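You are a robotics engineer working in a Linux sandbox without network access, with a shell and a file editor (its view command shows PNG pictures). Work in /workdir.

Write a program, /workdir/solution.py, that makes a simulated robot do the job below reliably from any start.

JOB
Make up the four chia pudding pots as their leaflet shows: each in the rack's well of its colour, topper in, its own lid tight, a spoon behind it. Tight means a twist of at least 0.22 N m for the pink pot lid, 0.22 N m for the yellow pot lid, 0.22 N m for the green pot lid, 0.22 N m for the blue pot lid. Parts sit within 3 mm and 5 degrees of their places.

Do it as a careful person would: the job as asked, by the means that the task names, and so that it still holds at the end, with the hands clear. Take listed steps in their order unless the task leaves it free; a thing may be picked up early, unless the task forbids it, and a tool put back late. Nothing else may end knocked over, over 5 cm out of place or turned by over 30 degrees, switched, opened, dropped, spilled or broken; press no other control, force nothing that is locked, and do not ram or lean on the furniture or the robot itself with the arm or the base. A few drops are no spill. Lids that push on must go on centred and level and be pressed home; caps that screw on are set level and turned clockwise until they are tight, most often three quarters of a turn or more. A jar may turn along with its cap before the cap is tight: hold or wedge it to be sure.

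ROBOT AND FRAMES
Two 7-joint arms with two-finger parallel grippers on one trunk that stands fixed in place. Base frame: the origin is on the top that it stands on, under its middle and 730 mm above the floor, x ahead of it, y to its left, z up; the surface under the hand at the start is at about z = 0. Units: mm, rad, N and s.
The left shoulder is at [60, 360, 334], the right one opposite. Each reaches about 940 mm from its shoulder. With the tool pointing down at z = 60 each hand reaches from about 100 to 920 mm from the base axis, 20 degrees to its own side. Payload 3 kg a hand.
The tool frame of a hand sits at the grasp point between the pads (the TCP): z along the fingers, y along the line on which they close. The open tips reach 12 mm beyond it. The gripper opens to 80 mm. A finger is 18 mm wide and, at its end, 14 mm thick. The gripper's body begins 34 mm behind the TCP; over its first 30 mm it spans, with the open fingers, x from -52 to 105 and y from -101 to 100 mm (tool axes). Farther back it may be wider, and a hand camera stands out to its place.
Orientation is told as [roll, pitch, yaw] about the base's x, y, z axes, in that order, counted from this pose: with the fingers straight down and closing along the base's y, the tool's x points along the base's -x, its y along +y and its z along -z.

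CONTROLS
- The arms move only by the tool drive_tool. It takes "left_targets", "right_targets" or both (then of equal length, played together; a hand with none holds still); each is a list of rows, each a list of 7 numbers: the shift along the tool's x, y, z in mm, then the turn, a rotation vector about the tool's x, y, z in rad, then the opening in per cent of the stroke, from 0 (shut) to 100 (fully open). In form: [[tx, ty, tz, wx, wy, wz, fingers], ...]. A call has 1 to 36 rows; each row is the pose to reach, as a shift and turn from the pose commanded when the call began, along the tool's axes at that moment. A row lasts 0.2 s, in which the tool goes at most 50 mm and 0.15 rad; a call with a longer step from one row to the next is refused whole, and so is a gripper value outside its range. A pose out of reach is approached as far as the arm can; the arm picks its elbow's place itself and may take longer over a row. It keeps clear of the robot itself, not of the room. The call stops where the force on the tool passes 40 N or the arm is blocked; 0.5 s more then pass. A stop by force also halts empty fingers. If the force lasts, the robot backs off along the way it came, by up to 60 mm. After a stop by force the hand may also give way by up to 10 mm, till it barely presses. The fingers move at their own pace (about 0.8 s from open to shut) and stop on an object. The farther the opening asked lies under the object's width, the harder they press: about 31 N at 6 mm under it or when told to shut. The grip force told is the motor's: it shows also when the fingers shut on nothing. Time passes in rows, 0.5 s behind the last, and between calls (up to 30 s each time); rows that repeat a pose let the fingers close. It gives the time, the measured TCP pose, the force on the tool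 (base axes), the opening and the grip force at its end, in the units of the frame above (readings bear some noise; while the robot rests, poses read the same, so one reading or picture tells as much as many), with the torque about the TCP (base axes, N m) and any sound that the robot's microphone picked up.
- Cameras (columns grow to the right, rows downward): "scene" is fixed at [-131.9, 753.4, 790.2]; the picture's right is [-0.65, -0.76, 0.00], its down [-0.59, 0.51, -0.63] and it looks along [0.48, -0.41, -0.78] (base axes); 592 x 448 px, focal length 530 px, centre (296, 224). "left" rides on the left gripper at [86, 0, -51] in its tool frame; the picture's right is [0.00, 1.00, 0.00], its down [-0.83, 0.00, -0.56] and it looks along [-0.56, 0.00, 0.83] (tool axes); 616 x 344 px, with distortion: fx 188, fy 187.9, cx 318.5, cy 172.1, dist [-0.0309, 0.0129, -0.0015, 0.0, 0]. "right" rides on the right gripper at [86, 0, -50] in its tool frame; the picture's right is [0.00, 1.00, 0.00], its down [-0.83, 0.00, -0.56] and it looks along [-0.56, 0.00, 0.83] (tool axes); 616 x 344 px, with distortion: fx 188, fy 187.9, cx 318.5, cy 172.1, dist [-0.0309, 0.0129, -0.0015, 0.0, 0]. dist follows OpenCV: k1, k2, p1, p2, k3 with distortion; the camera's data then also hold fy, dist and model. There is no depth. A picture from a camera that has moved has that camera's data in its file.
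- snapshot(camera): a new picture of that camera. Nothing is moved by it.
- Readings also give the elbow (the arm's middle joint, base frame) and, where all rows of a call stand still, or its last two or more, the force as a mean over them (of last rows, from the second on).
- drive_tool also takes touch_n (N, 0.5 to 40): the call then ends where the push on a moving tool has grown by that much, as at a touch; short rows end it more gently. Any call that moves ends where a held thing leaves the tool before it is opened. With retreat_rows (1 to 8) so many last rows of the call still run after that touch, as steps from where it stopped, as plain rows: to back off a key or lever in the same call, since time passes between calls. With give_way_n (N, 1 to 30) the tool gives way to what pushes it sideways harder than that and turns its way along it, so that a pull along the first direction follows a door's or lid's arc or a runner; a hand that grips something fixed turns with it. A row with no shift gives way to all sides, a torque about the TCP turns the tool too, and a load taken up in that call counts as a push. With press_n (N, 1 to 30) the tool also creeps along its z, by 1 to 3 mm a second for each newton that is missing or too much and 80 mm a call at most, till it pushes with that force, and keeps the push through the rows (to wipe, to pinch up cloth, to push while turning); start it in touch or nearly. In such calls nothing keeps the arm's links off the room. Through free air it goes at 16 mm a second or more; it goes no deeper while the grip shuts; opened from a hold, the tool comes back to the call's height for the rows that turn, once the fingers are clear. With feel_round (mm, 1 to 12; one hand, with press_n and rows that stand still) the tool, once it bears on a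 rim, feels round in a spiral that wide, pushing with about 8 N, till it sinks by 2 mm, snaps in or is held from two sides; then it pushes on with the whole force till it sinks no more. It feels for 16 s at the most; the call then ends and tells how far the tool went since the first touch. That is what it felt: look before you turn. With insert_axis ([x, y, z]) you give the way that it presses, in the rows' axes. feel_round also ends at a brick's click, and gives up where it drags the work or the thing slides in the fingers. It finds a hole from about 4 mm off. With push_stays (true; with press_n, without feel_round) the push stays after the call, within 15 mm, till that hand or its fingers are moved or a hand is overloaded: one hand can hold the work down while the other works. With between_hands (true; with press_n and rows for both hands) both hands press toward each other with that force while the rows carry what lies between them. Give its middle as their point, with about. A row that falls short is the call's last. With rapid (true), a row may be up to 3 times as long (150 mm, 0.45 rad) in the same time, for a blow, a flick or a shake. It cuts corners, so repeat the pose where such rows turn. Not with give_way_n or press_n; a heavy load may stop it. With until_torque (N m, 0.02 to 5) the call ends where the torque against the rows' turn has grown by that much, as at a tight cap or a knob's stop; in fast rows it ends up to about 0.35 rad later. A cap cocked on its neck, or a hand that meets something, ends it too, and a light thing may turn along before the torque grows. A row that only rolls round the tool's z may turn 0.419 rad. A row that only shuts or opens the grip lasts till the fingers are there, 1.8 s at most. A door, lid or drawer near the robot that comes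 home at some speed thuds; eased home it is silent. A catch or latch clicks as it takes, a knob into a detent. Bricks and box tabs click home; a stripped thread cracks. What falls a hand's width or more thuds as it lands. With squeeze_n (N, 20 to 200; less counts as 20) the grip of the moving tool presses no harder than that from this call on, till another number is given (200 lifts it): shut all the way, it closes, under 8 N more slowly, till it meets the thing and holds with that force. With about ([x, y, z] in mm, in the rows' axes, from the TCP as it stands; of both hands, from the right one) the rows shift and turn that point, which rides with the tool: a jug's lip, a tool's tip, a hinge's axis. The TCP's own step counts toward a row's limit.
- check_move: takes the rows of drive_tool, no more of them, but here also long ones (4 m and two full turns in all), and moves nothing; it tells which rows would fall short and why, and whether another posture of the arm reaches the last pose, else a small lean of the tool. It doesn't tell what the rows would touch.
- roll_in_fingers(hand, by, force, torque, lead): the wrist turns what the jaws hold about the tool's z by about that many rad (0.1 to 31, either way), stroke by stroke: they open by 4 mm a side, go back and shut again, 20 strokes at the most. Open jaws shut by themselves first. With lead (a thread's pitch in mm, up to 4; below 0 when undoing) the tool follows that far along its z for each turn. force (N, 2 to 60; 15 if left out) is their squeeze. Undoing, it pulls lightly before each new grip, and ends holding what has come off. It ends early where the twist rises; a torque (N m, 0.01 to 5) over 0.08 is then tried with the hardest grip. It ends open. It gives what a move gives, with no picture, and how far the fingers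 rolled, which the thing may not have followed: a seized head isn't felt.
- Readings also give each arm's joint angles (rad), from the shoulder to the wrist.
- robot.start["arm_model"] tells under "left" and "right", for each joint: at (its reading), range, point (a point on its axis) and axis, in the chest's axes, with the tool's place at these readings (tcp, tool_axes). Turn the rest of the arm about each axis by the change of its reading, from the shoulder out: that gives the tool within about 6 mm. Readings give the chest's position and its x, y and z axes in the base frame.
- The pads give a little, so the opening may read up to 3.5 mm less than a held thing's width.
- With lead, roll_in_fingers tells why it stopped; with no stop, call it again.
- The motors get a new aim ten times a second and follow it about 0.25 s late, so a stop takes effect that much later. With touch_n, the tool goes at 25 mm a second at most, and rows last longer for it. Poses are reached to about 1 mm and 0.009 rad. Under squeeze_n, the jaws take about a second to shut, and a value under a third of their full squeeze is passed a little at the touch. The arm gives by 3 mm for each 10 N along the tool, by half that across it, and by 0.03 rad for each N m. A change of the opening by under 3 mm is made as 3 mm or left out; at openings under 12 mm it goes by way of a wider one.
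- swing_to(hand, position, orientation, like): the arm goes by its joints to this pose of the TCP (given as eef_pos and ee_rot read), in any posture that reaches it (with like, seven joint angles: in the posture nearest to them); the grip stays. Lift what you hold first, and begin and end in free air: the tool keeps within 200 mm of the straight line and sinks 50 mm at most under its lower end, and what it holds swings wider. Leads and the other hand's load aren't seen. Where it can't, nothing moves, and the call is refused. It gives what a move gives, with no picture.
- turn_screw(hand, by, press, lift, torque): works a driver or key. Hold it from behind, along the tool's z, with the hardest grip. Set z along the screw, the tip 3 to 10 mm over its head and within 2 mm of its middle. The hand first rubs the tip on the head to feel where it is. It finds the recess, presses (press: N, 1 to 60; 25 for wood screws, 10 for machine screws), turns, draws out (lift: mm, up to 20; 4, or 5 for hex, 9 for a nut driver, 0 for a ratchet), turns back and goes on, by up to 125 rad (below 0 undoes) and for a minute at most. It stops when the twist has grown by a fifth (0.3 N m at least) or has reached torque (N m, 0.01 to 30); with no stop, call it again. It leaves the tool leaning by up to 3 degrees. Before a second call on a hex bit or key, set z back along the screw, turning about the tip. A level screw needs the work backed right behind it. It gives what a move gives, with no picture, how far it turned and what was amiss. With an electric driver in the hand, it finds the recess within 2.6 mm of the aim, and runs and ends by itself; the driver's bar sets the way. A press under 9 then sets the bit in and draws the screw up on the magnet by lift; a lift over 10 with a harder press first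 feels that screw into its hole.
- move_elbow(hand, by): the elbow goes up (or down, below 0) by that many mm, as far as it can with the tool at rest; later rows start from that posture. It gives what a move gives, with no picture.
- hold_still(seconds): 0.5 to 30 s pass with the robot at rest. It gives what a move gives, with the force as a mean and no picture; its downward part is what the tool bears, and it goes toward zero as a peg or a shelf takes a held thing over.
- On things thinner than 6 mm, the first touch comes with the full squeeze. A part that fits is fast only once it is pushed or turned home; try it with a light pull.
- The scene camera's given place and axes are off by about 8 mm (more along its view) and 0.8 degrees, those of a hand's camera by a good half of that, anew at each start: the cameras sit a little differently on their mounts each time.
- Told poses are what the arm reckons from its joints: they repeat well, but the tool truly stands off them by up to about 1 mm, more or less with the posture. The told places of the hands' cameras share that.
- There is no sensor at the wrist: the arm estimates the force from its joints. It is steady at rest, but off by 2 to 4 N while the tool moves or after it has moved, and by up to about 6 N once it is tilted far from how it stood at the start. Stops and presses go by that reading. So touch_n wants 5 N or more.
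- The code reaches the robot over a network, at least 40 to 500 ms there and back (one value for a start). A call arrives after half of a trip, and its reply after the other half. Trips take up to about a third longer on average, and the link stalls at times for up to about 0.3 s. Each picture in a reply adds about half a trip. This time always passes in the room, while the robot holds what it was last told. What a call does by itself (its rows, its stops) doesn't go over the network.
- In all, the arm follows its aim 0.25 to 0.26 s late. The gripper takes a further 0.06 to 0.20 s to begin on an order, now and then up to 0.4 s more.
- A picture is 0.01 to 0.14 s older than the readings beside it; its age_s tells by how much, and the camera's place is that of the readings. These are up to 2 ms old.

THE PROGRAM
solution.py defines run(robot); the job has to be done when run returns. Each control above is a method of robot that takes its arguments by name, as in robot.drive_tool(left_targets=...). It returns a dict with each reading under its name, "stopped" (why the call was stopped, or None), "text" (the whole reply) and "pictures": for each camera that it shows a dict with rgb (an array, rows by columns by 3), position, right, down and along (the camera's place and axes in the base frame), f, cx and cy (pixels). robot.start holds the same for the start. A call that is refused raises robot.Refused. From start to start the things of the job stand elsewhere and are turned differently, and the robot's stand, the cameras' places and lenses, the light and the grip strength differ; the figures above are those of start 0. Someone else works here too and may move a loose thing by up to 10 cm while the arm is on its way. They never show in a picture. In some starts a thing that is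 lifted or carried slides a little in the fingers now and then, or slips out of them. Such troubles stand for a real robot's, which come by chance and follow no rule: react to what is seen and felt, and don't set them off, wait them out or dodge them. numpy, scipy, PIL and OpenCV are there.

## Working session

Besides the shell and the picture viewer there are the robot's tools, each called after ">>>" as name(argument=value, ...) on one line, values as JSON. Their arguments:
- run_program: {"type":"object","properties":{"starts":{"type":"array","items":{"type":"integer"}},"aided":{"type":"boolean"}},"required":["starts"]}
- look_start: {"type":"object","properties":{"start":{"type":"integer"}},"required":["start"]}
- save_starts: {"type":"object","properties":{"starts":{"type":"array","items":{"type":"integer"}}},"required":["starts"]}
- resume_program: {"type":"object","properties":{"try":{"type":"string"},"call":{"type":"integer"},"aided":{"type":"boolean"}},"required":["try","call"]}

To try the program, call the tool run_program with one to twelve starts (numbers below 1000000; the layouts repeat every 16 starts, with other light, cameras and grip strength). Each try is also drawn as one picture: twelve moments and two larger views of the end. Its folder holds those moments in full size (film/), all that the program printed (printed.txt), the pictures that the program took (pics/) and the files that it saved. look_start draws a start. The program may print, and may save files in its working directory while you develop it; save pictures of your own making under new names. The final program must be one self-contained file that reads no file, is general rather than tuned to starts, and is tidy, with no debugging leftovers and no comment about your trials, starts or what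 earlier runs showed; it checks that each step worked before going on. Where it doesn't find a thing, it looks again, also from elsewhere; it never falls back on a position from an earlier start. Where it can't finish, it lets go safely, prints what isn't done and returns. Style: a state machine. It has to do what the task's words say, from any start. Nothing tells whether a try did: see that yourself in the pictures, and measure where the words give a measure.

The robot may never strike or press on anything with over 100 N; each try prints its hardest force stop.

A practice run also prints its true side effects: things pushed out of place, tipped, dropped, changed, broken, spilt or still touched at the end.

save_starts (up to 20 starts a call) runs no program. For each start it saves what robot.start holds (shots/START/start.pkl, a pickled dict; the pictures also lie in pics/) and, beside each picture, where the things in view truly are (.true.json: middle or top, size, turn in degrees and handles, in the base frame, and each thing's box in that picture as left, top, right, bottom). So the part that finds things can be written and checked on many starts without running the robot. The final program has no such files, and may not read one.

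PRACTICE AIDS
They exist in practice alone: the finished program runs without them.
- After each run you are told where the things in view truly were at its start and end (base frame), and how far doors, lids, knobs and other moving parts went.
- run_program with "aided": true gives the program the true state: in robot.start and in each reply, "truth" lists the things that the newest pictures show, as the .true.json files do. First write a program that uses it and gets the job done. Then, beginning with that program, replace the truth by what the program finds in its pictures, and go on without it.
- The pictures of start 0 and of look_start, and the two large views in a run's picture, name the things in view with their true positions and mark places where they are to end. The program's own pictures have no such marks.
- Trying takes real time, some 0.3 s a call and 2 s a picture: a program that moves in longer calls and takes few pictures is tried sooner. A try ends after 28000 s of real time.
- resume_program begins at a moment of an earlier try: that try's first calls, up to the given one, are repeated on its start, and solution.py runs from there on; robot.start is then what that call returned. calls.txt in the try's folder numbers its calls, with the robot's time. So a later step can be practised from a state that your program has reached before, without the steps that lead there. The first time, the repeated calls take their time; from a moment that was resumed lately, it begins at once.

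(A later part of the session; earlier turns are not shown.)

```bash
cd /workdir && cat src/d_shapes.py src/e_room.py
```

```text
# ---------------------------------------------------------------------------------------------
# The things of the job. A shape's origin is the middle of its foot.
# ---------------------------------------------------------------------------------------------

COLOURS = ("pink", "yellow", "green", "blue")
TOPPING = {"pink": "strawberry", "yellow": "granola", "green": "strawberry", "blue": "granola"}

RACK_DEPTH, RACK_LENGTH, DECK_TOP, RAIL_TOP, RAIL_FRONT = 102.0, 340.0, 20.0, 40.0, 31.0
WELL_X, WELL_PITCH, WELL_RADIUS, WELL_FLOOR = -15.0, 86.0, 27.2, 5.2
HOLE_X, HOLE_RADIUS = 41.0, 4.1
POT_RADIUS, POT_HEIGHT, BAND_FOOT, BAND_TOP = 27.1, 78.0, 29.3, 51.4
TOPPER_RADIUS, TOPPER_HEIGHT, TOPPER_RIM, TOPPING_TOP = 26.0, 25.5, 25.2, 18.0
LID_RADIUS, LID_HEIGHT, LID_TOP_RADIUS, LID_WINDOW = 29.45, 27.5, 28.65, 21.65
THREAD_TURN, THREAD_DEPTH = rad(450), 5.0
COMB_LENGTH, COMB_FLOOR, RIDGE_X, RIDGE_TOP, RIDGE_WIDTH = 180.0, 3.5, 30.7, 20.0, 6.0
SPOON_LENGTH, HANDLE_RADIUS, BOWL_LENGTH, BOWL_WIDTH = 119.0, 3.5, 36.5, 24.0
SPOON_PITCH, SPOON_FOOT, SPOON_REST = 46.0, -43.5, 19.5


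def spokes(count):
    angles = (np.arange(count) + 0.5) * math.tau / count
    return np.stack([np.cos(angles), np.sin(angles), np.zeros(count)], -1)


def circle(centre, radius, inward, cue, count=72):
    """A level circle whose cue lies 'inside', 'outside', 'above' or 'below' it."""
    out = spokes(count)
    sides = {"inside": -out, "outside": out, "above": out * 0 + UP, "below": out * 0 - UP}
    return Edge(centre + radius * out, np.cross(UP, out), sides[inward], cue)


def segment(start, end, inward, cue, spacing=3.0):
    count = max(2, int(norm(end - start) / spacing))
    points = start + np.linspace(0.06, 0.94, count)[:, None] * (end - start)
    return Edge(points, np.tile(unit(end - start), (count, 1)), np.tile(inward, (count, 1)), cue)


def facing(edge, eye):
    """For a circle about the z axis: the cosine at which the wall under each point faces the eye."""
    sight = (eye - edge.points)[:, :2]
    out = edge.points[:, :2] / np.linalg.norm(edge.points[:, :2], axis=1, keepdims=True)
    return (sight * out).sum(1) / np.linalg.norm(sight, axis=1)


def flanks(radius, foot, top, eye, cue):
    """The two lines that bound a cylinder about the z axis, as the eye sees it."""
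    away = norm(eye[:2])
    if away < radius + 0.25 * abs(eye[2] - top):
        return []
    outs = [heading(math.atan2(eye[1], eye[0]) + side * math.acos(radius / away)) for side in (-1, 1)]
    return [segment(radius * out + foot * UP, radius * out + top * UP, -out, cue, 1.5) for out in outs]


def block_outline(front, back, half_length, top, eye, cue, sides):
    """A block's outline against the table: the foot of each side in view, else its top edge."""
    edges = []
    walls = {"f": (vec(front, -half_length, 0), vec(front, half_length, 0), vec(-1, 0, 0)),
             "b": (vec(back, -half_length, 0), vec(back, half_length, 0), vec(1, 0, 0)),
             "l": (vec(front, half_length, 0), vec(back, half_length, 0), vec(0, 1, 0)),
             "r": (vec(front, -half_length, 0), vec(back, -half_length, 0), vec(0, -1, 0))}
    for start, end, out in (walls[side] for side in sides):
        beyond = (eye - start) @ out / max(eye[2], 1)
        if beyond > 0.25:
            edges.append(segment(start, end, UP, cue, 4))
        elif beyond < -0.02:
            edges.append(segment(start + top * UP, end + top * UP, -out, cue, 4))
    return edges


def hidden(points, eye, foot, radius, height):
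    """Which of some points an upright cylinder hides from an eye above it."""
    start, sight = points - foot, eye - points
    nearest = -(start * sight)[:, :2].sum(1) / (sight[:, :2] ** 2).sum(1)
    share = np.clip(nearest, np.maximum(-start[:, 2], 0) / sight[:, 2], (height - start[:, 2]) / sight[:, 2])
    return (share >= 0) & (np.linalg.norm((start + share[:, None] * sight)[:, :2], axis=1) < radius)


def from_rectangle(x, y, depth, length):
    return np.maximum(np.abs(x) - depth / 2, np.abs(y) - length / 2)


@dataclass
class Block:
    """Room that is taken, from the table up to a top: a rectangle, grown by a radius."""
    place: np.ndarray
    top: float
    radius: float = 0.0
    half: tuple = (0.0, 0.0)
    yaw: float = 0.0

    def distance(self, points):
        over = np.abs((points - self.place) @ rot_z(self.yaw)[:, :2]) - self.half
        beside = np.linalg.norm(np.maximum(over, 0), axis=-1) + np.minimum(over.max(-1), 0) - self.radius
        above = points[..., 2] - self.top
        return np.hypot(np.maximum(beside, 0), np.maximum(above, 0)) + np.minimum(np.maximum(beside, above), 0)


class Shape:
    """A thing with a pose.

    outline(eye) gives its edges as seen from a point in its own frame. template(x, y) gives, for
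    the coarse search, (cue, height, distance outside the area that shows the cue at that height).
    """
    turns, radius = (0.0,), 0.0
    spread = vec(4, 4, 0, 0, 0, 0)

    def __init__(self, name):
        self.name, self.place, self.axes = name, np.zeros(3), np.eye(3)

    @property
    def yaw(self):
        return math.atan2(self.axes[1, 0], self.axes[0, 0])

    def point(self, local):
        return self.place + local @ self.axes.T

    def take(self, fit):
        self.place, self.axes = fit.place, fit.axes

    def matches(self, pictures, place):
        """Whether what has this shape's outline at a place is also of its kind."""
        return True


class Part(Shape):
    """A thing to be put in place.

    It reads a width between the pads and is held with the fingertips so far over its foot. On the
    way down its foot is guided from the height of entry on, and comes to rest at that of its seat.
    """
    height = width = tips = entry = seat = 0.0
    tolerance, rests = 5.0, (0,)
    play, leeway = vec(3, 1.5, 3, 0, 0.04, 0), vec(2, 2, 4, 0.03, 0.03, 0)

    def __init__(self, name, kind):
        super().__init__(name)
        self.kind, self.moves = kind, 0

    def body(self):
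        """Points on its surface, in its own frame."""
        return np.vstack([self.radius * spokes(20) + z * UP for z in (0, self.height / 2, self.height)])

    def blocks(self):
        return [Block(self.place, self.place[2] + self.height, self.radius)]


class Pot(Part):
    radius, height, width = POT_RADIUS, POT_HEIGHT, 53.5
    tips, entry, seat = 50.0, DECK_TOP, 6.0

    def outline(self, eye):
        cue = "rose" if self.kind == "pink" else self.kind  # the pudding's brown bleeds into a narrow pink band
        arcs = [circle(BAND_FOOT * UP, POT_RADIUS, "above", cue, 96), circle(BAND_TOP * UP, POT_RADIUS, "below", cue, 96)]
        return [arc.where(facing(arc, eye) > 0.25) for arc in arcs]

    def template(self, x, y):
        outside = np.hypot(x, y) - POT_RADIUS
        return [(self.kind, BAND_FOOT, outside), (self.kind, BAND_TOP, -outside)]


class Topper(Part):
    radius, height, width = TOPPER_RADIUS, TOPPER_HEIGHT, 50.5
    tips, entry, seat = 14.0, 84.0, 71.3

    def outline(self, eye):
        return [circle(TOPPER_HEIGHT * UP, TOPPER_RIM, "inside", "ridge")]

    def matches(self, pictures, place):
        points = place + np.vstack([radius * spokes(12) for radius in (5, 10)]) + TOPPING_TOP * UP
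        red, brown = (np.concatenate([p.sample(p.shade(cue), points) for p in pictures]) for cue in ("red", "brown"))
        return len(red) > 0 and (red if self.kind == "strawberry" else brown).mean() > 0.5

    def template(self, x, y):
        return [(cue, TOPPER_HEIGHT, np.abs(np.hypot(x, y) - TOPPER_RIM) - 2) for cue in ("light", "grey")]


class Lid(Part):
    radius, height, width = LID_RADIUS, LID_HEIGHT, 58.4
    tips, entry, seat, tolerance = 6.0, 97.0, 77.0, 4.0

    def outline(self, eye):
        foot = circle(0 * UP, LID_RADIUS, "above", self.kind)
        top = circle(LID_HEIGHT * UP, LID_TOP_RADIUS, "inside", self.kind)
        return [foot.where(facing(foot, eye) > 0.15), top.where(facing(top, eye) < -0.1),
                circle(LID_HEIGHT * UP, LID_WINDOW, "outside", self.kind, 48),
                *flanks(LID_RADIUS, 0, LID_HEIGHT - 2, eye, self.kind)]

    def template(self, x, y):
        r = np.hypot(x, y)
        return [(self.kind, 0.0, r - LID_RADIUS), (self.kind, LID_HEIGHT, r - LID_TOP_RADIUS),
                (self.kind, LID_HEIGHT, LID_WINDOW - r)]


class Spoon(Part):
    """Its z runs from the handle's end to the bowl, and its hollow faces its -x."""
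    radius, height, width = BOWL_WIDTH / 2, SPOON_LENGTH, 6.9
    entry, seat, rests = RAIL_TOP, 29.0, (0, 8, 16, 24)
    spread, play = vec(2, 2, 0, 0, 0, 0), vec(0.2, 1.5, 2, 0.02, 0, 0)
    leeway = vec(2, 2, 4, 0.06, 0.06, 0)

    def __init__(self, slot):
        super().__init__("spoon", "spoon")
        self.slot = slot

    def stand(self, foot, axes):
        self.slot, self.place, self.axes = None, foot, rot_z(math.atan2(axes[1, 0], axes[0, 0]))

    def outline(self, eye):
        bowl = spokes(40)
        out = np.stack([0 * bowl[:, 0], bowl[:, 1], bowl[:, 0]], -1)
        size = vec(0, BOWL_WIDTH, BOWL_LENGTH) / 2
        rim = Edge((SPOON_LENGTH - size[2]) * UP + out * size, np.cross(vec(1, 0, 0), out) * size / 15, -out, "any")
        end = circle(0 * UP, HANDLE_RADIUS, "above", "any", 24)
        return [*flanks(HANDLE_RADIUS, 2, SPOON_LENGTH - BOWL_LENGTH - 4, eye, "any"), rim.where(bowl[:, 0] > -0.8),
                end.where(facing(end, eye) * np.sign(eye[2]) > 0.6)]

    def body(self):
        return np.array([(0, y, z) for z in np.linspace(0, SPOON_LENGTH, 13) for y in (-4, 4)])

    def blocks(self):
        return [Block(point, point[2] + 4, self.radius if z > SPOON_LENGTH - BOWL_LENGTH else HANDLE_RADIUS)
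                for z in np.linspace(4, SPOON_LENGTH - 8, 8) for point in [self.point(z * UP)]]


class Rack(Shape):
    """Its x points from the wells to the spoons' rail, its y to the pink end."""
    turns = np.radians(np.arange(-30, 31, 3))
    spread = vec(8, 8, 0, 0, 0, 0.03)

    def __init__(self):
        super().__init__("rack")
        self.contents = {colour: [] for colour in COLOURS}

    @staticmethod
    def well(colour):
        return vec(WELL_X, WELL_PITCH * (1.5 - COLOURS.index(colour)), WELL_FLOOR)

    def inside(self):
        return sum(self.contents.values(), [])

    def hole(self, colour):
        return vec(HOLE_X, self.well(colour)[1], RAIL_TOP)

    def seat(self, part, colour):
        """Where a part's foot comes to rest, in the rack's frame."""
        return at_height(self.hole(colour) if isinstance(part, Spoon) else self.well(colour), part.seat)

    def take(self, fit):
        inside = [(part, self.axes.T @ (part.place - self.place), self.axes.T @ part.axes) for part in self.inside()]
        self.place, self.axes = at_height(fit.place, 0), fit.axes
        for part, place, axes in inside:
            part.place, part.axes = self.point(place), self.axes @ axes

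    def outline_round(self, focus, radius):
        """The outline function of a part of the rack only."""
        def outline(eye):
            return [edge.where(np.linalg.norm((edge.points - focus)[:, :2], axis=1) < radius)
                    for edge in self.outline(eye)]
        return outline

    def outline(self, eye):
        edges = block_outline(-RACK_DEPTH / 2, RAIL_FRONT, RACK_LENGTH / 2, DECK_TOP, eye, "white", "flr")
        edges += block_outline(RAIL_FRONT, RACK_DEPTH / 2, RACK_LENGTH / 2, RAIL_TOP, eye, "white", "blr")
        edges += [circle(self.hole(colour), HOLE_RADIUS, "outside", "white", 16) for colour in COLOURS]
        for colour in (c for c in COLOURS if not self.contents[c]):
            middle = self.well(colour)
            for z, other in ((DECK_TOP, WELL_FLOOR), (WELL_FLOOR, DECK_TOP)):
                ring = circle(at_height(middle, z), WELL_RADIUS, "inside", colour, 48)
                passing = ring.points + (eye - ring.points) * (other - z) / (eye[2] - z)
                edges.append(ring.where(np.linalg.norm((passing - middle)[:, :2], axis=1) < WELL_RADIUS - 1.5))
        for colour, parts in self.contents.items():
            for part in parts[:2 if len(parts) == 2 else 1]:
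                seat = self.seat(part, colour)
                edges += [edge.moved(seat) for edge in part.outline(eye - seat)]
        for colour, part in ((colour, part) for colour in COLOURS for part in self.contents[colour][:3]):
            body = self.seat(part, colour) - THREAD_DEPTH * UP, part.radius - 1.5, part.height + THREAD_DEPTH
            edges = [edge.where(~hidden(edge.points, eye, *body)) for edge in edges]
        return edges

    def template(self, x, y):
        parts = [("grey", DECK_TOP, from_rectangle(x, y, RACK_DEPTH, RACK_LENGTH))]
        for colour in COLOURS:
            z = WELL_FLOOR + BAND_FOOT if self.contents[colour] else (WELL_FLOOR + DECK_TOP) / 2
            parts.append((colour, z, np.hypot(x - WELL_X, y - self.well(colour)[1]) - WELL_RADIUS + 2))
        return parts

    def blocks(self):
        rail = (RACK_DEPTH / 2 - RAIL_FRONT) / 2
        return [Block(self.place, DECK_TOP, 0, (RACK_DEPTH / 2, RACK_LENGTH / 2), self.yaw),
                Block(self.point(vec(RAIL_FRONT + rail, 0, 0)), RAIL_TOP, 0, (rail, RACK_LENGTH / 2), self.yaw)]


class Comb(Shape):
    """The spoons lie across its two ridges, their bowls toward its x."""
    turns = np.radians(np.arange(-45, 46, 3))
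    spread = vec(6, 6, 0, 0, 0, 0.05)

    def __init__(self):
        super().__init__("spoon comb")
        self.spoons = [Spoon(slot) for slot in range(4)]

    def take(self, fit):
        super().take(fit)
        for spoon in self.spoons:
            spoon.place = self.point(vec(SPOON_FOOT, SPOON_PITCH * (1.5 - spoon.slot), SPOON_REST))
            spoon.axes = self.axes @ rot_y(math.pi / 2)

    @staticmethod
    def from_handles(y):
        return np.abs(np.abs(np.abs(y) - SPOON_PITCH) - SPOON_PITCH / 2) - HANDLE_RADIUS

    def outline(self, eye):
        edges = block_outline(RIDGE_WIDTH - RIDGE_X, RIDGE_X - RIDGE_WIDTH, COMB_LENGTH / 2, COMB_FLOOR, eye, "slate", "lr")
        for middle in (-RIDGE_X, RIDGE_X):
            for side in (-1, 1):
                x = middle + side * RIDGE_WIDTH / 2
                edge = segment(vec(x, -COMB_LENGTH / 2, RIDGE_TOP), vec(x, COMB_LENGTH / 2, RIDGE_TOP), vec(-side, 0, 0), "white")
                edges.append(edge.where(self.from_handles(edge.points[:, 1]) > 5))
        return edges

    def template(self, x, y):
        return [("slate", RIDGE_TOP / 2, from_rectangle(x, y, 2 * RIDGE_X + RIDGE_WIDTH, COMB_LENGTH)),
                ("brown", SPOON_REST, np.where(np.abs(x) < RIDGE_X, self.from_handles(y), np.inf))]

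    def blocks(self):
        return [Block(self.point(vec(side * RIDGE_X, 0, 0)), RIDGE_TOP, 0,
                      (RIDGE_WIDTH / 2, COMB_LENGTH / 2), self.yaw) for side in (-1, 1)]


# ---------------------------------------------------------------------------------------------
# The room, and poses of the hand in it
# ---------------------------------------------------------------------------------------------

VOXEL, VOXEL_ORIGIN, VOXEL_COUNTS = 10.0, vec(-100, -700, 5), (95, 160, 40)
CLUTTER_TOP, OVERHANGS_FROM = 310.0, 650.0
YAWS = np.radians(np.arange(0, 360, 10))
LEANS = np.radians([0, 8, 16, 24, 32, 40, 48, 55])
HEIGHTS = (130, 160, 190, 220, 250, 295, 340)
LANES = (None, 400, 330, 480)
LIFT, HOVER, ABOVE = 30.0, 65.0, 45.0
FULL_POT_TOP, EASY = 100.0, 25.0
STEADY_LEAN = rad(50)  # beyond this a round part tends to swing in the fingers
SPOON_LEAN, SPOON_GRIP = rad(36), 57.5


def box_points(*spans):
    """Points on the faces of a box, given by its spans along x, y and z."""
    ticks = [np.linspace(low, high, math.ceil((high - low) / 13) + 1) for low, high in spans]
    grid = np.stack(np.meshgrid(*ticks, indexing="ij"), -1)
    on_face = np.ones(grid.shape[:3], bool)
    on_face[1:-1, 1:-1, 1:-1] = False
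    return grid[on_face]


HAND_BODY = np.vstack([box_points((-20, 20), (-101, 101), (-108, -35)), box_points((-26, 26), (-60, 60), (-108, -64)),
                       box_points((-52, -30), (-17, 17), (-82, -46)), box_points((20, 75), (-12, 12), (-100, -72)),
                       box_points((75, 113), (-15, 15), (-83, -50)),
                       *(46 * spokes(16) + z * UP for z in range(-240, -114, 25))])
FINGER = np.array([(x, y, z) for x in (-10, 0, 10) for joint in FINGER_PARTS for y, z in joint + ((22, -14),)])


def hand_points(opening):
    finger = FINGER + (0, opening / 2, 0)
    return np.vstack([HAND_BODY, finger, finger * (1, -1, 1)])


def tip_drop(lean):
    """How far the lowest corner of a fingertip lies under the TCP."""
    return 12 * math.cos(lean) + 9 * abs(math.sin(lean))


@dataclass
class Seat:
    """Where a part's foot is to rest, how high over that it is brought, and what it is put onto."""
    place: np.ndarray
    rise: float
    near: list


class Room:
    """What stands on the table: the robot's own bases, the things of the job, and other clutter."""

    def __init__(self, arms):
        self.rack, self.comb, self.parts, self.barred = Rack(), Comb(), [], []
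        self.kit = [*(Lid(f"{colour} lid", colour) for colour in COLOURS),
                    *(Pot(f"{colour} pot", colour) for colour in COLOURS),
                    *(Topper(f"{TOPPING[colour]} topper", TOPPING[colour]) for colour in COLOURS)]
        self.bases = [Block(np.zeros(3), 1000, 60)]
        for arm in arms:
            self.bases += [Block(at_height(arm.shoulder, 0), top, radius) for top, radius in ((155, 86), (400, 60))]
        self.clutter = VOXEL_ORIGIN[2] + VOXEL * np.indices(VOXEL_COUNTS)[2] - CLUTTER_TOP

    def blocks(self, ignore=()):
        shapes = (shape for shape in (self.rack, self.comb, *self.parts) if shape not in ignore)
        return self.bases + [block for shape in shapes for block in shape.blocks()]

    def seat_for(self, part, colour):
        near = [] if isinstance(part, Spoon) else self.rack.contents[colour]
        return Seat(self.rack.point(self.rack.seat(part, colour)), part.entry - part.seat + ABOVE, near)

    def later(self, part=None):
        """The room with four full pots in the rack, and without the parts that go in before a given one."""
        room = copy.copy(self)
        room.bases = self.bases + [Block(self.rack.point(self.rack.well(c)), FULL_POT_TOP, LID_RADIUS) for c in COLOURS]
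        gone = {Pot: Pot, Topper: (Pot, Topper), Lid: Part}.get(type(part), ())
        room.parts = [other for other in self.parts if not isinstance(other, gone)]
        return room

    def bare_spots(self, arms):
        """Places on the table, among the things of the job and so well on it, the roomiest first."""
        known = np.array([shape.place[:2] for shape in (self.rack, self.comb, *self.parts)])
        spots = np.array(list(product(*(np.arange(low, high, 30) for low, high in zip(known.min(0), known.max(0))), [1])))
        spots = spots[Delaunay(known).find_simplex(spots[:, :2]) >= 0]
        room = [block.distance(spots) for block in self.blocks()] + [self.from_clutter(spots)]
        room += [np.linalg.norm((spots - arm.shoulder)[:, :2], axis=1) - 200 for arm in arms]
        room = np.min(room, axis=0)
        return [at_height(spots[k], 0) for k in np.argsort(-room) if room[k] > LID_RADIUS + 15]

    def carve(self, pictures):
        """Take as clutter the room that no picture sees through to the bare table.

        Over a bare spot all is taken to be free, except by the wall, from which things may jut out.
        """
        voxels = VOXEL_ORIGIN + VOXEL * np.moveaxis(np.indices(VOXEL_COUNTS), 0, -1)
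        low = voxels[:, :, :int(CLUTTER_TOP / VOXEL)]
        free = np.zeros(low.shape[:3], bool)
        for picture in pictures:
            for part in self.parts:
                picture.hide(part.point(part.body()))
            table = cv2.erode(picture.shade("brown") * picture.clear, np.ones((3, 3)))
            free |= look_up(table, picture.project(low)) > 0.5
        taken = np.zeros(VOXEL_COUNTS, bool)
        taken[:, :, :low.shape[2]] = np.logical_and.accumulate(~free, axis=2) | (~free & (low[..., 0] > OVERHANGS_FROM))
        taken[:, :, low.shape[2]:] = voxels[:, :, low.shape[2]:, 0] > OVERHANGS_FROM
        for block in self.blocks():
            taken[block.distance(voxels[:, :, 0]) < 25] = False
        outside, inside = ndimage.distance_transform_edt(~taken), ndimage.distance_transform_edt(taken)
        self.clutter = VOXEL * np.where(taken, 0.5 - inside, outside - 0.5)

    def from_clutter(self, points):
        cells = np.moveaxis((points - VOXEL_ORIGIN) / VOXEL, -1, 0)
        return ndimage.map_coordinates(self.clutter, cells, order=1, mode="nearest")

    def clearance(self, points, ignore=()):
        """The least distance from some points to what is known to stand about."""
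        points = points.reshape(-1, 3)
        middle = points.mean(0)
        extent = np.linalg.norm(points - middle, axis=1).max()
        near = [block for block in self.blocks(ignore) if block.distance(middle) < extent + 30]
        return min([30.0, points[:, 2].min() + 8] + [block.distance(points).min() for block in near])

    def cost(self, arm, places, axes, opening, ignore=(), least_margin=2):
        """How awkward it is for a hand to pass through some places in one orientation."""
        margin = min(arm.margin(place, axes) for place in places)
        if margin < least_margin:
            return math.inf
        cloud = np.array(places)[:, None] + hand_points(opening) @ axes.T
        free = self.clearance(cloud, ignore)
        if free < 1.5:
            return math.inf
        crowding = np.maximum(18 - self.from_clutter(cloud), 0)
        return (0.2 * max(0.0, 30 - margin) + 0.25 * max(0.0, 14 - free) ** 2
                + 0.5 * crowding.max() + 2 * math.sqrt(crowding.sum() / 12) + 0.3 * arm.intrusion(places[0], axes))

    def route(self, arm, start, point, yaw, lean, load, lane):
        """The least height at which a hand and its load pass all in their way (or infinity), and the poses.

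        Where the route begins or ends close to clutter, it only has to draw away from it.
        """
        body = hand_points(arm.opening)[::2]
        if load is not None:
            body = np.vstack([body, load.points()])
        things = [block for block in self.blocks([load and load.part]) if block.top < HEIGHTS[-1]]
        ends = np.array([place + body @ axes.T for place, axes in (start, (point, attitude(yaw, lean)))])
        room_at_ends = self.from_clutter(ends) - 2

        def passes(place, axes):
            cloud = place + body @ axes.T
            wanted = (room_at_ends + 0.2 * np.linalg.norm((cloud - ends)[..., :2], axis=-1)).min(0)
            return ((self.from_clutter(cloud) > np.minimum(wanted, 12)).all()
                    and all(block.distance(cloud).min() > 20 for block in things))

        for height in HEIGHTS:
            up, across, down = arm.arc(start, point, yaw, lean, height, lane)
            if all(passes(*pose) for pose in across):
                return height, up + across + down
        return math.inf, up + across + down

    def way_to(self, arm, point, yaw, lean, load=None, before=(), after=()):
        """A route that the arm can follow between some poses before and after it, or None. Loads go low."""
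        routes = [self.route(arm, before[-1] if before else arm.pose, point, yaw, lean, load, lane) for lane in LANES]
        routes.sort(key=lambda route: route[0] if load else route[0] == math.inf)
        return next((way for _, way in routes if arm.can_follow(before, way, after)), None)


@dataclass
class Load:
    """A part in a hand, and its pose in the tool's axes."""
    part: Part
    place: np.ndarray
    axes: np.ndarray

    @classmethod
    def of(cls, part, tool_place, tool_axes):
        return cls(part, tool_axes.T @ (part.place - tool_place), tool_axes.T @ part.axes)

    @property
    def lean(self):
        """The hand's lean at which the part is upright."""
        return math.atan2(self.axes[0, 2], -self.axes[2, 2])

    def points(self):
        return self.place + self.part.body() @ self.axes.T

    def tool_pose(self, foot, yaw):
        axes = attitude(yaw, self.lean)
        return foot - axes @ self.place, axes


@dataclass
class Grip:
    """A way to take a part."""
    cost: float
    arm: Arm
    part: Part
    yaw: float
    lean: float

    @property
    def axes(self):
        return attitude(self.yaw, self.lean)

    @property
    def opening(self):
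        return min(self.part.width + 19, FULL_OPENING)

    def places(self):
        """The TCP's places on the way in: where it hovers, over the part, and round it."""
        if isinstance(self.part, Spoon):
            point = self.part.point(SPOON_GRIP * UP) + 1.2 * UP
        else:
            point = self.part.place + (self.part.tips + tip_drop(self.lean)) * UP
        return [point + LIFT * UP - HOVER * self.axes[:, 2], point + LIFT * UP, point]

    def load(self):
        return Load.of(self.part, self.places()[-1], self.axes)

    def lookout(self):
        """Where the hand waits to look: a leaning camera sees a pot's band only from the side."""
        aside = 90 if isinstance(self.part, Pot) and self.lean > 0 else 0
        return self.places()[0] + aside * self.axes[:, 1]

    def likeness(self, point, axes):
        """From 0 to 1, how nearly the hand takes up the room that it does in another pose."""
        apart = 1 - np.abs((self.axes * axes).sum(0)[1:])
        return math.exp(-6 * apart.sum() - (norm(self.places()[-1] - point) / 40) ** 2)


def seat_yaws(room, arm, load, seat):
    """The costs of the yaws at which a load can be lowered to a seat, least first."""
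    options = []
    for yaw in YAWS:
        point, axes = load.tool_pose(seat.place, yaw)
        places = [point + up * UP for up in (0, 20, seat.rise)]
        cost = room.cost(arm, places, axes, load.part.width + 12, [load.part, *seat.near])
        options.append((cost + abs(arm.swivel(point, yaw)), yaw))
    return sorted(option for option in options if option[0] < math.inf)


def takes_for(room, arm, part, lean):
    """The grips at one lean by which a hand can take a part, best first."""
    yaws, ignore = YAWS, [part]
    if isinstance(part, Spoon):
        yaws, ignore = [math.atan2(part.axes[1, 2], part.axes[0, 2])], [part, room.comb]
    leaning = 20 * lean + 10 * (lean > STEADY_LEAN)
    grips = [Grip(leaning + abs(arm.swivel(part.place, yaw)), arm, part, yaw, lean) for yaw in yaws]
    for grip in grips:
        grip.cost += room.cost(arm, [grip.lookout(), *grip.places()], grip.axes, grip.opening, ignore)
        grip.cost += 40 * sum(grip.likeness(*pose) for pose in room.barred)
    return sorted((grip for grip in grips if grip.cost < math.inf), key=lambda grip: grip.cost)


def grips_for(room, arms, part, seat):
    """The grips by which a part can be taken and then put on a seat, best first."""
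    grips = []
    for lean, arm in product([SPOON_LEAN] if isinstance(part, Spoon) else LEANS, arms):
        if len(grips) > 3 and 20 * lean > grips[3].cost:
            break
        takes = takes_for(room, arm, part, lean)[:12:3]
        seats = takes and seat_yaws(room, arm, takes[0].load(), seat)
        grips += [replace(grip, cost=grip.cost + seats[0][0]) for grip in takes if seats]
        grips.sort(key=lambda grip: grip.cost)
    return grips


def effort(room, arms, part):
    """The cost of the best grip for a part, counting all easy grips alike."""
    least = math.inf
    for lean, arm in product(LEANS, arms):
        if least > EASY:
            least = min([least] + [grip.cost for grip in takes_for(room, arm, part, lean)])
    return max(least, EASY)


def hemmed_in(room, arms, part):
    """Whether a part will be awkward to take when its turn comes, and more so than it is now."""
    then = effort(room.later(part), arms, part)
    return then > EASY and then > effort(room, arms, part) + 4


def spots_for(room, arms, part):
    """Seats on the bare table from which a part will be easy to take when its turn comes."""
    later, moved = room.later(part), copy.copy(part)
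    for spot in room.later().bare_spots(arms)[:24:2]:
        moved.place = spot
        if effort(later, arms, moved) <= EASY:
            yield Seat(spot, LIFT, [])


@dataclass
class Sweep:
    """The yaws, from first to last, through which a hand can turn about a point's vertical."""
    cost: float
    arm: Arm
    lean: float
    first: float
    last: float

    @property
    def span(self):
        return abs(self.first - self.last)

    def point(self, tips):
        return tips + tip_drop(self.lean) * UP

    def poses(self, tips):
        return [(self.point(tips), attitude(yaw, self.lean)) for yaw in np.linspace(self.first, self.last, 9)]


def sweeps_for(room, arms, tips, opening, ignore, leans):
    """The free clockwise sweeps of fingers whose tips are at a place, and parts of those."""
    sweeps = []
    for lean, arm in ((lean, arm) for lean in leans for arm in arms):
        yaws = arm.bearing(tips) + arm.outward * np.arange(*ROLL_RANGE, rad(5))
        places = [tips + (tip_drop(lean) + up) * UP for up in (0, 20, ABOVE)]
        costs = np.array([room.cost(arm, places, attitude(yaw, lean), opening, ignore, 6) for yaw in yaws])
        for run in ndimage.find_objects(ndimage.label(costs < 45)[0]):
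            low, high = yaws[run].min(), yaws[run].max()
            sweeps += [Sweep(costs[run].mean(), arm, lean, high - (high - low) * early, low + (high - low) * late)
                       for early, late in ((0, 0), (0.15, 0.15), (0.5, 0), (0, 0.5), (0.35, 0.35))]
    return [sweep for sweep in sweeps if sweep.span > rad(25)]
```

```bash
cd /workdir && sed -n 1,340p src/f_job.py
```

```text
# ---------------------------------------------------------------------------------------------
# Looking about
# ---------------------------------------------------------------------------------------------

LOOKING_DOWN = rad(34)
SURVEY_VIEWS = (("right", 390, -130), ("right", 390, 130), ("left", 390, 520), ("left", 390, 260))
SPARE_VIEWS = (("left", 450, 390), ("left", 330, 680), ("right", 450, 0), ("right", 420, -330))
SURVEY_SHIFTS = (0, 60, -60)
VIEW_YAWS, VIEW_LEANS = np.radians([-140, -40, 0, 40, 140, 180]), np.radians([-32, -16, 0, 16])
TABLE_MIDDLE, TABLE_HALF = vec(330, 170), vec(320, 620)
FOUND, STILL_THERE = 0.42, 0.4


class Crew:
    """The two arms in the room: one works while the other is parked, and both look for things."""

    def __init__(self, robot):
        self.arms = {side: Arm(robot, side) for side in ("right", "left")}
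        self.room = Room(self.arms.values())
        self.parked = set()
        self.worker = self.load = None

    def travel(self, arm, point, yaw, lean):
        way = self.room.way_to(arm, point, yaw, lean, self.load)
        if way is None and self.load is None:
            arm.swing_home()
            way = self.room.way_to(arm, point, yaw, lean)
        if way is None:
            raise Trouble(f"the {arm.side} arm finds no way")
        arm.travel(way)

    def park(self, arm):
        if arm not in self.parked:
            self.travel(arm, arm.home, arm.bearing(arm.home), 0)
            self.parked.add(arm)

    def make_way_for(self, arm):
        for other in self.arms.values():
            if other is not arm:
                self.park(other)
        self.parked.discard(arm)
        self.worker = arm

    def go(self, arm, point, yaw, lean):
        self.make_way_for(arm)
        self.travel(arm, point, yaw, lean)

    def view_from(self, side, x, y):
        arm = self.arms[side]
        self.go(arm, vec(x, y, 340), 0, LOOKING_DOWN)
        return arm.camera.snap()

    def views_of(self, place):
        """Two slanting pictures of a place in the rack, from different sides."""
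        options, yaws, pictures = [], [], []
        for arm, yaw, lean in product(self.arms.values(), self.room.rack.yaw + VIEW_YAWS, VIEW_LEANS):
            axes = attitude(yaw, lean)
            point = at_height(place - 180 * heading(yaw), 260) - axes @ arm.camera.seat[0]
            cost = self.room.cost(arm, [point], axes, FULL_OPENING, least_margin=8)
            options.append((cost + 10 * abs(lean) + 20 * (arm in self.parked), arm, point, yaw, lean))
        for cost, arm, point, yaw, lean in sorted(options, key=lambda option: option[0]):
            if len(pictures) < 2 and cost < math.inf and all(abs(wrap(yaw - taken)) > 1 for taken in yaws):
                self.make_way_for(arm)
                arm.opening = FULL_OPENING
                way = self.room.way_to(arm, point, yaw, lean)
                if way:
                    arm.travel(way)
                    yaws.append(yaw)
                    pictures.append(arm.camera.snap())
        if not pictures:
            raise Trouble("no hand can look at the rack")
        return pictures

    def calibrate(self, arm, pictures):
        """Learn a camera's error and colour cast from the rack, seen from three sides."""
        rack, camera = self.room.rack, arm.camera
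        for swivel in np.radians([-90, 0, 90]) - arm.outward * rad(25):
            options = []
            for along, lean in ((along, rad(lean)) for along in range(-130, 131, 20) for lean in (10, 20, 30)):
                point = rack.point(vec(20, along, 180))
                yaw = arm.bearing(point) + swivel
                axes = attitude(yaw, lean)
                merit = min(arm.margin(point, axes), 25) - 0.1 * abs(along) - 6 * lean - 0.2 * arm.intrusion(point, axes)
                options.append((merit, tuple(point), yaw, lean))
            _, point, yaw, lean = max(options)
            self.go(arm, vec(*point), yaw, lean)
            pictures.append(camera.snap())
        own = [picture for picture in pictures if picture.camera is camera]
        fit = fit_shape(rack.outline, own, rack.place, rack.axes, rack.spread, (10, 8, 6, 4, 3, 2, 2), calibrate=True)
        if not fit.holds(0.5):
            raise Trouble(f"the {arm.side} camera does not show the rack where it was found")
        camera.error = fit.camera_error
        rack.take(fit)
        rail = rack.point(np.array([(HOLE_X, y + dy, RAIL_TOP) for y in (-86, 0, 86) for dy in range(-25, 26, 2)]))
        camera.cast += np.median(np.vstack([picture.sample(picture.chroma(), rail) for picture in own]), 0)
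        for picture in own:
            picture.renew()

    def find(self, shape, pictures, centre=TABLE_MIDDLE, half_size=TABLE_HALF, least=FOUND):
        """Look for a thing that stands on the table, and take its pose. Tells whether it was found."""
        others = self.room.blocks([shape]) if isinstance(shape, Part) else []
        fits = []
        guesses = search(shape, pictures, centre, half_size, count=10 if others else 2)
        for place, axes in guesses + ([] if others else [(shape.place, shape.axes)]):
            if all(block.distance(place + UP) > shape.radius - 8 for block in others if block.top > 1):
                fits.append(fit_shape(shape.outline, pictures, place, axes, shape.spread, (6, 4, 2.5, 2)))
        fits = [fit for fit in fits if fit.holds(least, 40) and shape.matches(pictures, fit.place)]
        if fits:
            shape.take(max(fits, key=lambda fit: fit.support * fit.count ** 0.25))
        return bool(fits)

    def confirm(self, shape, pictures):
        """Refine a thing's pose. Tells whether it still is about where it was."""
        fit = fit_shape(shape.outline, pictures, shape.place, shape.axes, shape.spread, (8, 5, 3, 2))
        there = fit.holds(STILL_THERE) and shape.matches(pictures, fit.place)
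        if there:
            shape.take(fit)
        return there

    def locate_rack(self, pictures):
        if not self.find(self.room.rack, pictures, self.room.rack.place, vec(130, 130)):
            raise Trouble("the rack is not where it was")

    def find_rack(self, pictures, spare):
        rack = self.room.rack
        while not any(self.find(rack, [picture], least=0.4) for picture in pictures[::-1]):
            if not spare:
                raise Trouble("the rack is nowhere to be seen")
            pictures.append(self.view_from(*spare.pop(0)))
        for side in ("left", "right"):
            if not self.arms[side].camera.error.any():
                self.calibrate(self.arms[side], pictures)
        self.confirm(rack, pictures)

    def survey(self, shift):
        """Find the rack and all that is not in it yet, from further places if need be."""
        room = self.room
        first, spare = ([(side, x, y + shift) for side, x, y in views] for views in (SURVEY_VIEWS, SPARE_VIEWS))
        pictures = [self.view_from(*view) for view in first]
        room.parts = room.rack.inside()
        room.carve(pictures)
        self.find_rack(pictures, spare)
        wanted = [room.comb] + [part for part in room.kit if part not in room.parts]
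        while True:
            for shape in list(wanted):
                if self.find(shape, pictures):
                    wanted.remove(shape)
                    room.parts += [shape] if isinstance(shape, Part) else shape.spoons
            room.carve(pictures)
            if not wanted or not spare:
                return
            pictures += [self.view_from(*spare.pop(0)) for _ in spare[:2]]
            room.carve(pictures)


# ---------------------------------------------------------------------------------------------
# The job
# ---------------------------------------------------------------------------------------------

class State(Enum):
    SURVEY = auto()
    MAKE_ROOM = auto()
    CHOOSE = auto()
    FETCH = auto()
    LAY_DOWN = auto()
    INSERT = auto()
    TIGHTEN = auto()
    TURN = auto()
    CHECK = auto()
    RELEASE = auto()
    SET_DOWN = auto()
    INSPECT = auto()
    FINISH = auto()
    END = auto()


@dataclass
class Step:
    """One thing to do for the pot of one colour. Stages are taken in the leaflet's order."""
    stage: int
    state: State
    shape: type
    colour: str
    text: str
    done: bool = False
    tries: int = 0


RECIPE = ((0, State.FETCH, Pot, "{} pot in its well"), (1, State.FETCH, Topper, "topper in the {} pot"),
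          (2, State.FETCH, Lid, "{} lid on"), (2, State.TIGHTEN, Lid, "{} lid tight"),
          (3, State.FETCH, Spoon, "spoon behind the {} pot"), (3, State.TURN, Spoon, "spoon facing the {} pot"))
AFTER_TROUBLE = {State.SURVEY: State.SURVEY, State.CHECK: State.SURVEY, State.RELEASE: State.SET_DOWN,
                 State.SET_DOWN: State.FINISH, State.INSPECT: State.CHOOSE, State.FINISH: State.END}
MOST_TRIES, MOST_SURVEYS, MOST_INSPECTIONS, MOST_MOVES = 5, 15, 3, 2
LIGHT_PUSH, MEDIUM_PUSH, _, FIRM_PUSH = PUSH_STEPS = (10.0, 18.0, 24.0, 29.0)
TIGHT_TWIST = 0.26
RUN_DOWN, LONGEST_STROKE, FIRM_STROKE = rad(470), rad(240), rad(45)
LID_OPENING, BOWL_OPENING, BOWL_TIPS, BOWL_THICKNESS = 70.0, 22.0, 95.5, 5.0
MOST_PECKS, PECK_AREA = 14, 1.3
ASIDE = np.radians([0, 45, -45, 90, -90])


class Job(Crew):
    def __init__(self, robot):
        super().__init__(robot)
        self.refused = robot.Refused
        self.steps = [Step(stage, state, shape, colour, text.format(colour))
                      for colour in COLOURS for stage, state, shape, text in RECIPE]
        self.step = self.grip = self.carried = self.spot = None
        self.surveys = self.inspections = 0

    def run(self):
        states = {State.SURVEY: self.look_round, State.MAKE_ROOM: self.make_room, State.CHOOSE: self.choose,
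                  State.FETCH: self.fetch, State.LAY_DOWN: self.lay_down, State.INSERT: self.insert,
                  State.TIGHTEN: self.tighten, State.TURN: self.turn, State.CHECK: self.check,
                  State.RELEASE: self.release, State.SET_DOWN: self.set_down, State.INSPECT: self.inspect,
                  State.FINISH: self.finish}
        state = State.SURVEY
        while state is not State.END:
            try:
                state = states[state]()
            except (Trouble, self.refused) as trouble:
                print(f"{self.step.text if self.step else 'Looking round'}: {trouble}")
                state = AFTER_TROUBLE.get(state, State.RELEASE)

    def look_round(self):
        self.surveys += 1
        if self.surveys > MOST_SURVEYS:
            return State.FINISH
        self.survey(SURVEY_SHIFTS[(self.surveys - 1) % len(SURVEY_SHIFTS)])
        return State.MAKE_ROOM

    def upcoming(self):
        """The next open step of each pot; a pot whose step has been given up is left as it is."""
        steps = [next((s for s in self.steps if s.colour == colour and not s.done), None) for colour in COLOURS]
        return [step for step in steps if step and step.tries < MOST_TRIES]

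    def choose(self):
        if not self.upcoming():
            return State.INSPECT if self.inspections < MOST_INSPECTIONS else State.FINISH
        self.step = min(self.upcoming(), key=lambda step: (step.stage, step.tries, step.state is State.FETCH))
        self.step.tries += 1
        self.grip = self.carried = None
        return self.step.state

    # -- Taking a part ------------------------------------------------------------------------

    def loose_parts(self):
        return [part for part in self.room.parts if part not in self.room.rack.inside()]

    def way_to_seat(self, arm, load, seat, before=()):
        """The yaw at which a hand can lower a load to a seat and the route there, or None."""
        for _, yaw in seat_yaws(self.room, arm, load, seat)[:12:2]:
            over, _ = load.tool_pose(seat.place + seat.rise * UP, yaw)
            down_and_up = [load.tool_pose(seat.place + up * UP, yaw) for up in (-4, ABOVE, 2 * ABOVE)]
            way = self.room.way_to(arm, over, yaw, load.lean, load, before, down_and_up)
            if way:
                return yaw, way
        return None

    def carry_to(self, seat):
        """Bring the load over a seat. Gives the hand's yaw there."""
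        found = self.way_to_seat(self.grip.arm, self.load, seat)
        if not found:
            raise Trouble(f"the hand cannot bring the {self.load.part.name} to its place")
        self.grip.arm.travel(found[1])
        self.check_load()
        return found[0]

    def approach(self, parts, seat):
        """Bring a hand to where it can take one of some parts and carry it to a seat."""
        grips = [grip for part in parts for grip in grips_for(self.room, self.arms.values(), part, seat)]
        for grip in sorted(grips, key=lambda g: g.cost + 2 * (g.arm in self.parked))[:16]:
            arm, poses = grip.arm, [(place, grip.axes) for place in grip.places()]
            self.make_way_for(arm)
            arm.opening = FULL_OPENING
            way = self.room.way_to(arm, grip.lookout(), grip.yaw, grip.lean, after=poses)
            if way:
                self.grip = grip
                arm.travel(way)
                if self.way_to_seat(arm, grip.load(), seat, poses + poses[::-1]):
                    return grip
        raise Trouble(f"no hand can take the {parts[0].name}")

    def pick_up(self, grip):
        arm, part = grip.arm, grip.part
        picture = arm.camera.snap()
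        if not self.confirm(self.room.comb if isinstance(part, Spoon) else part, [picture]):
            raise Trouble(f"the {part.name} is not where it was")
        if isinstance(part, Spoon):
            if not self.confirm(part, [picture]):
                self.room.comb.spoons.remove(part)
                raise Trouble("the spoon is not in its slot")
            grip.yaw = math.atan2(part.axes[1, 2], part.axes[0, 2])
        hover, over, around = grip.places()
        arm.opening = grip.opening
        arm.move_to(hover, grip.axes)
        if arm.is_barred(over, grip.axes, 9) or arm.is_barred(around, grip.axes):
            raise Trouble(f"the fingers met something beside the {part.name}")
        arm.close_on(part.width, part.name)
        self.load, self.carried = Load.of(part, arm.place, arm.axes), part
        arm.move([(over, grip.axes), (hover, grip.axes)])
        self.check_load()

    def fetch(self):
        step = self.step
        parts = [part for part in self.loose_parts() if isinstance(part, step.shape)
                 and part.kind in (step.colour, TOPPING[step.colour], "spoon")]
        if not parts:
            raise Trouble("the part has not been found")
        grip = self.approach(parts, self.room.seat_for(parts[0], step.colour))
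        self.pick_up(grip)
        if grip.lean > STEADY_LEAN:
            spots = spots_for(self.room, self.arms.values(), grip.part)
            self.spot = next((spot for spot in spots if self.way_to_seat(grip.arm, self.load, spot)), None)
            if self.spot:
                return State.LAY_DOWN
        return State.INSERT

    def make_room(self):
        """Take up a part if the pots in the rack would be in the way of the hand that is to fetch it."""
        room, arms = self.room, self.arms.values()
        self.step = self.grip = self.carried = None
        parts = [part for part in self.loose_parts() if isinstance(part, (Topper, Lid)) and part.moves < MOST_MOVES]
        for part in sorted(parts, key=lambda p: p.moves):
            spots = spots_for(room, arms, part) if hemmed_in(room, arms, part) else ()
            self.spot = next((spot for spot in spots if grips_for(room, arms, part, spot)), None)
            if self.spot:
                part.moves += 1
                self.pick_up(self.approach([part], self.spot))
                return State.LAY_DOWN
        return State.CHOOSE

    def lay_down(self):
        """Put the load on a bare spot of the table, from which it is taken anew."""
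        part, yaw = self.load.part, self.carry_to(self.spot)
        self.grip.arm.is_barred(*self.load.tool_pose(self.spot.place - UP, yaw))
        self.let_go()
        part.place, self.carried = self.spot.place, None
        self.find(part, [self.grip.arm.camera.snap()], part.place, vec(40, 40))
```

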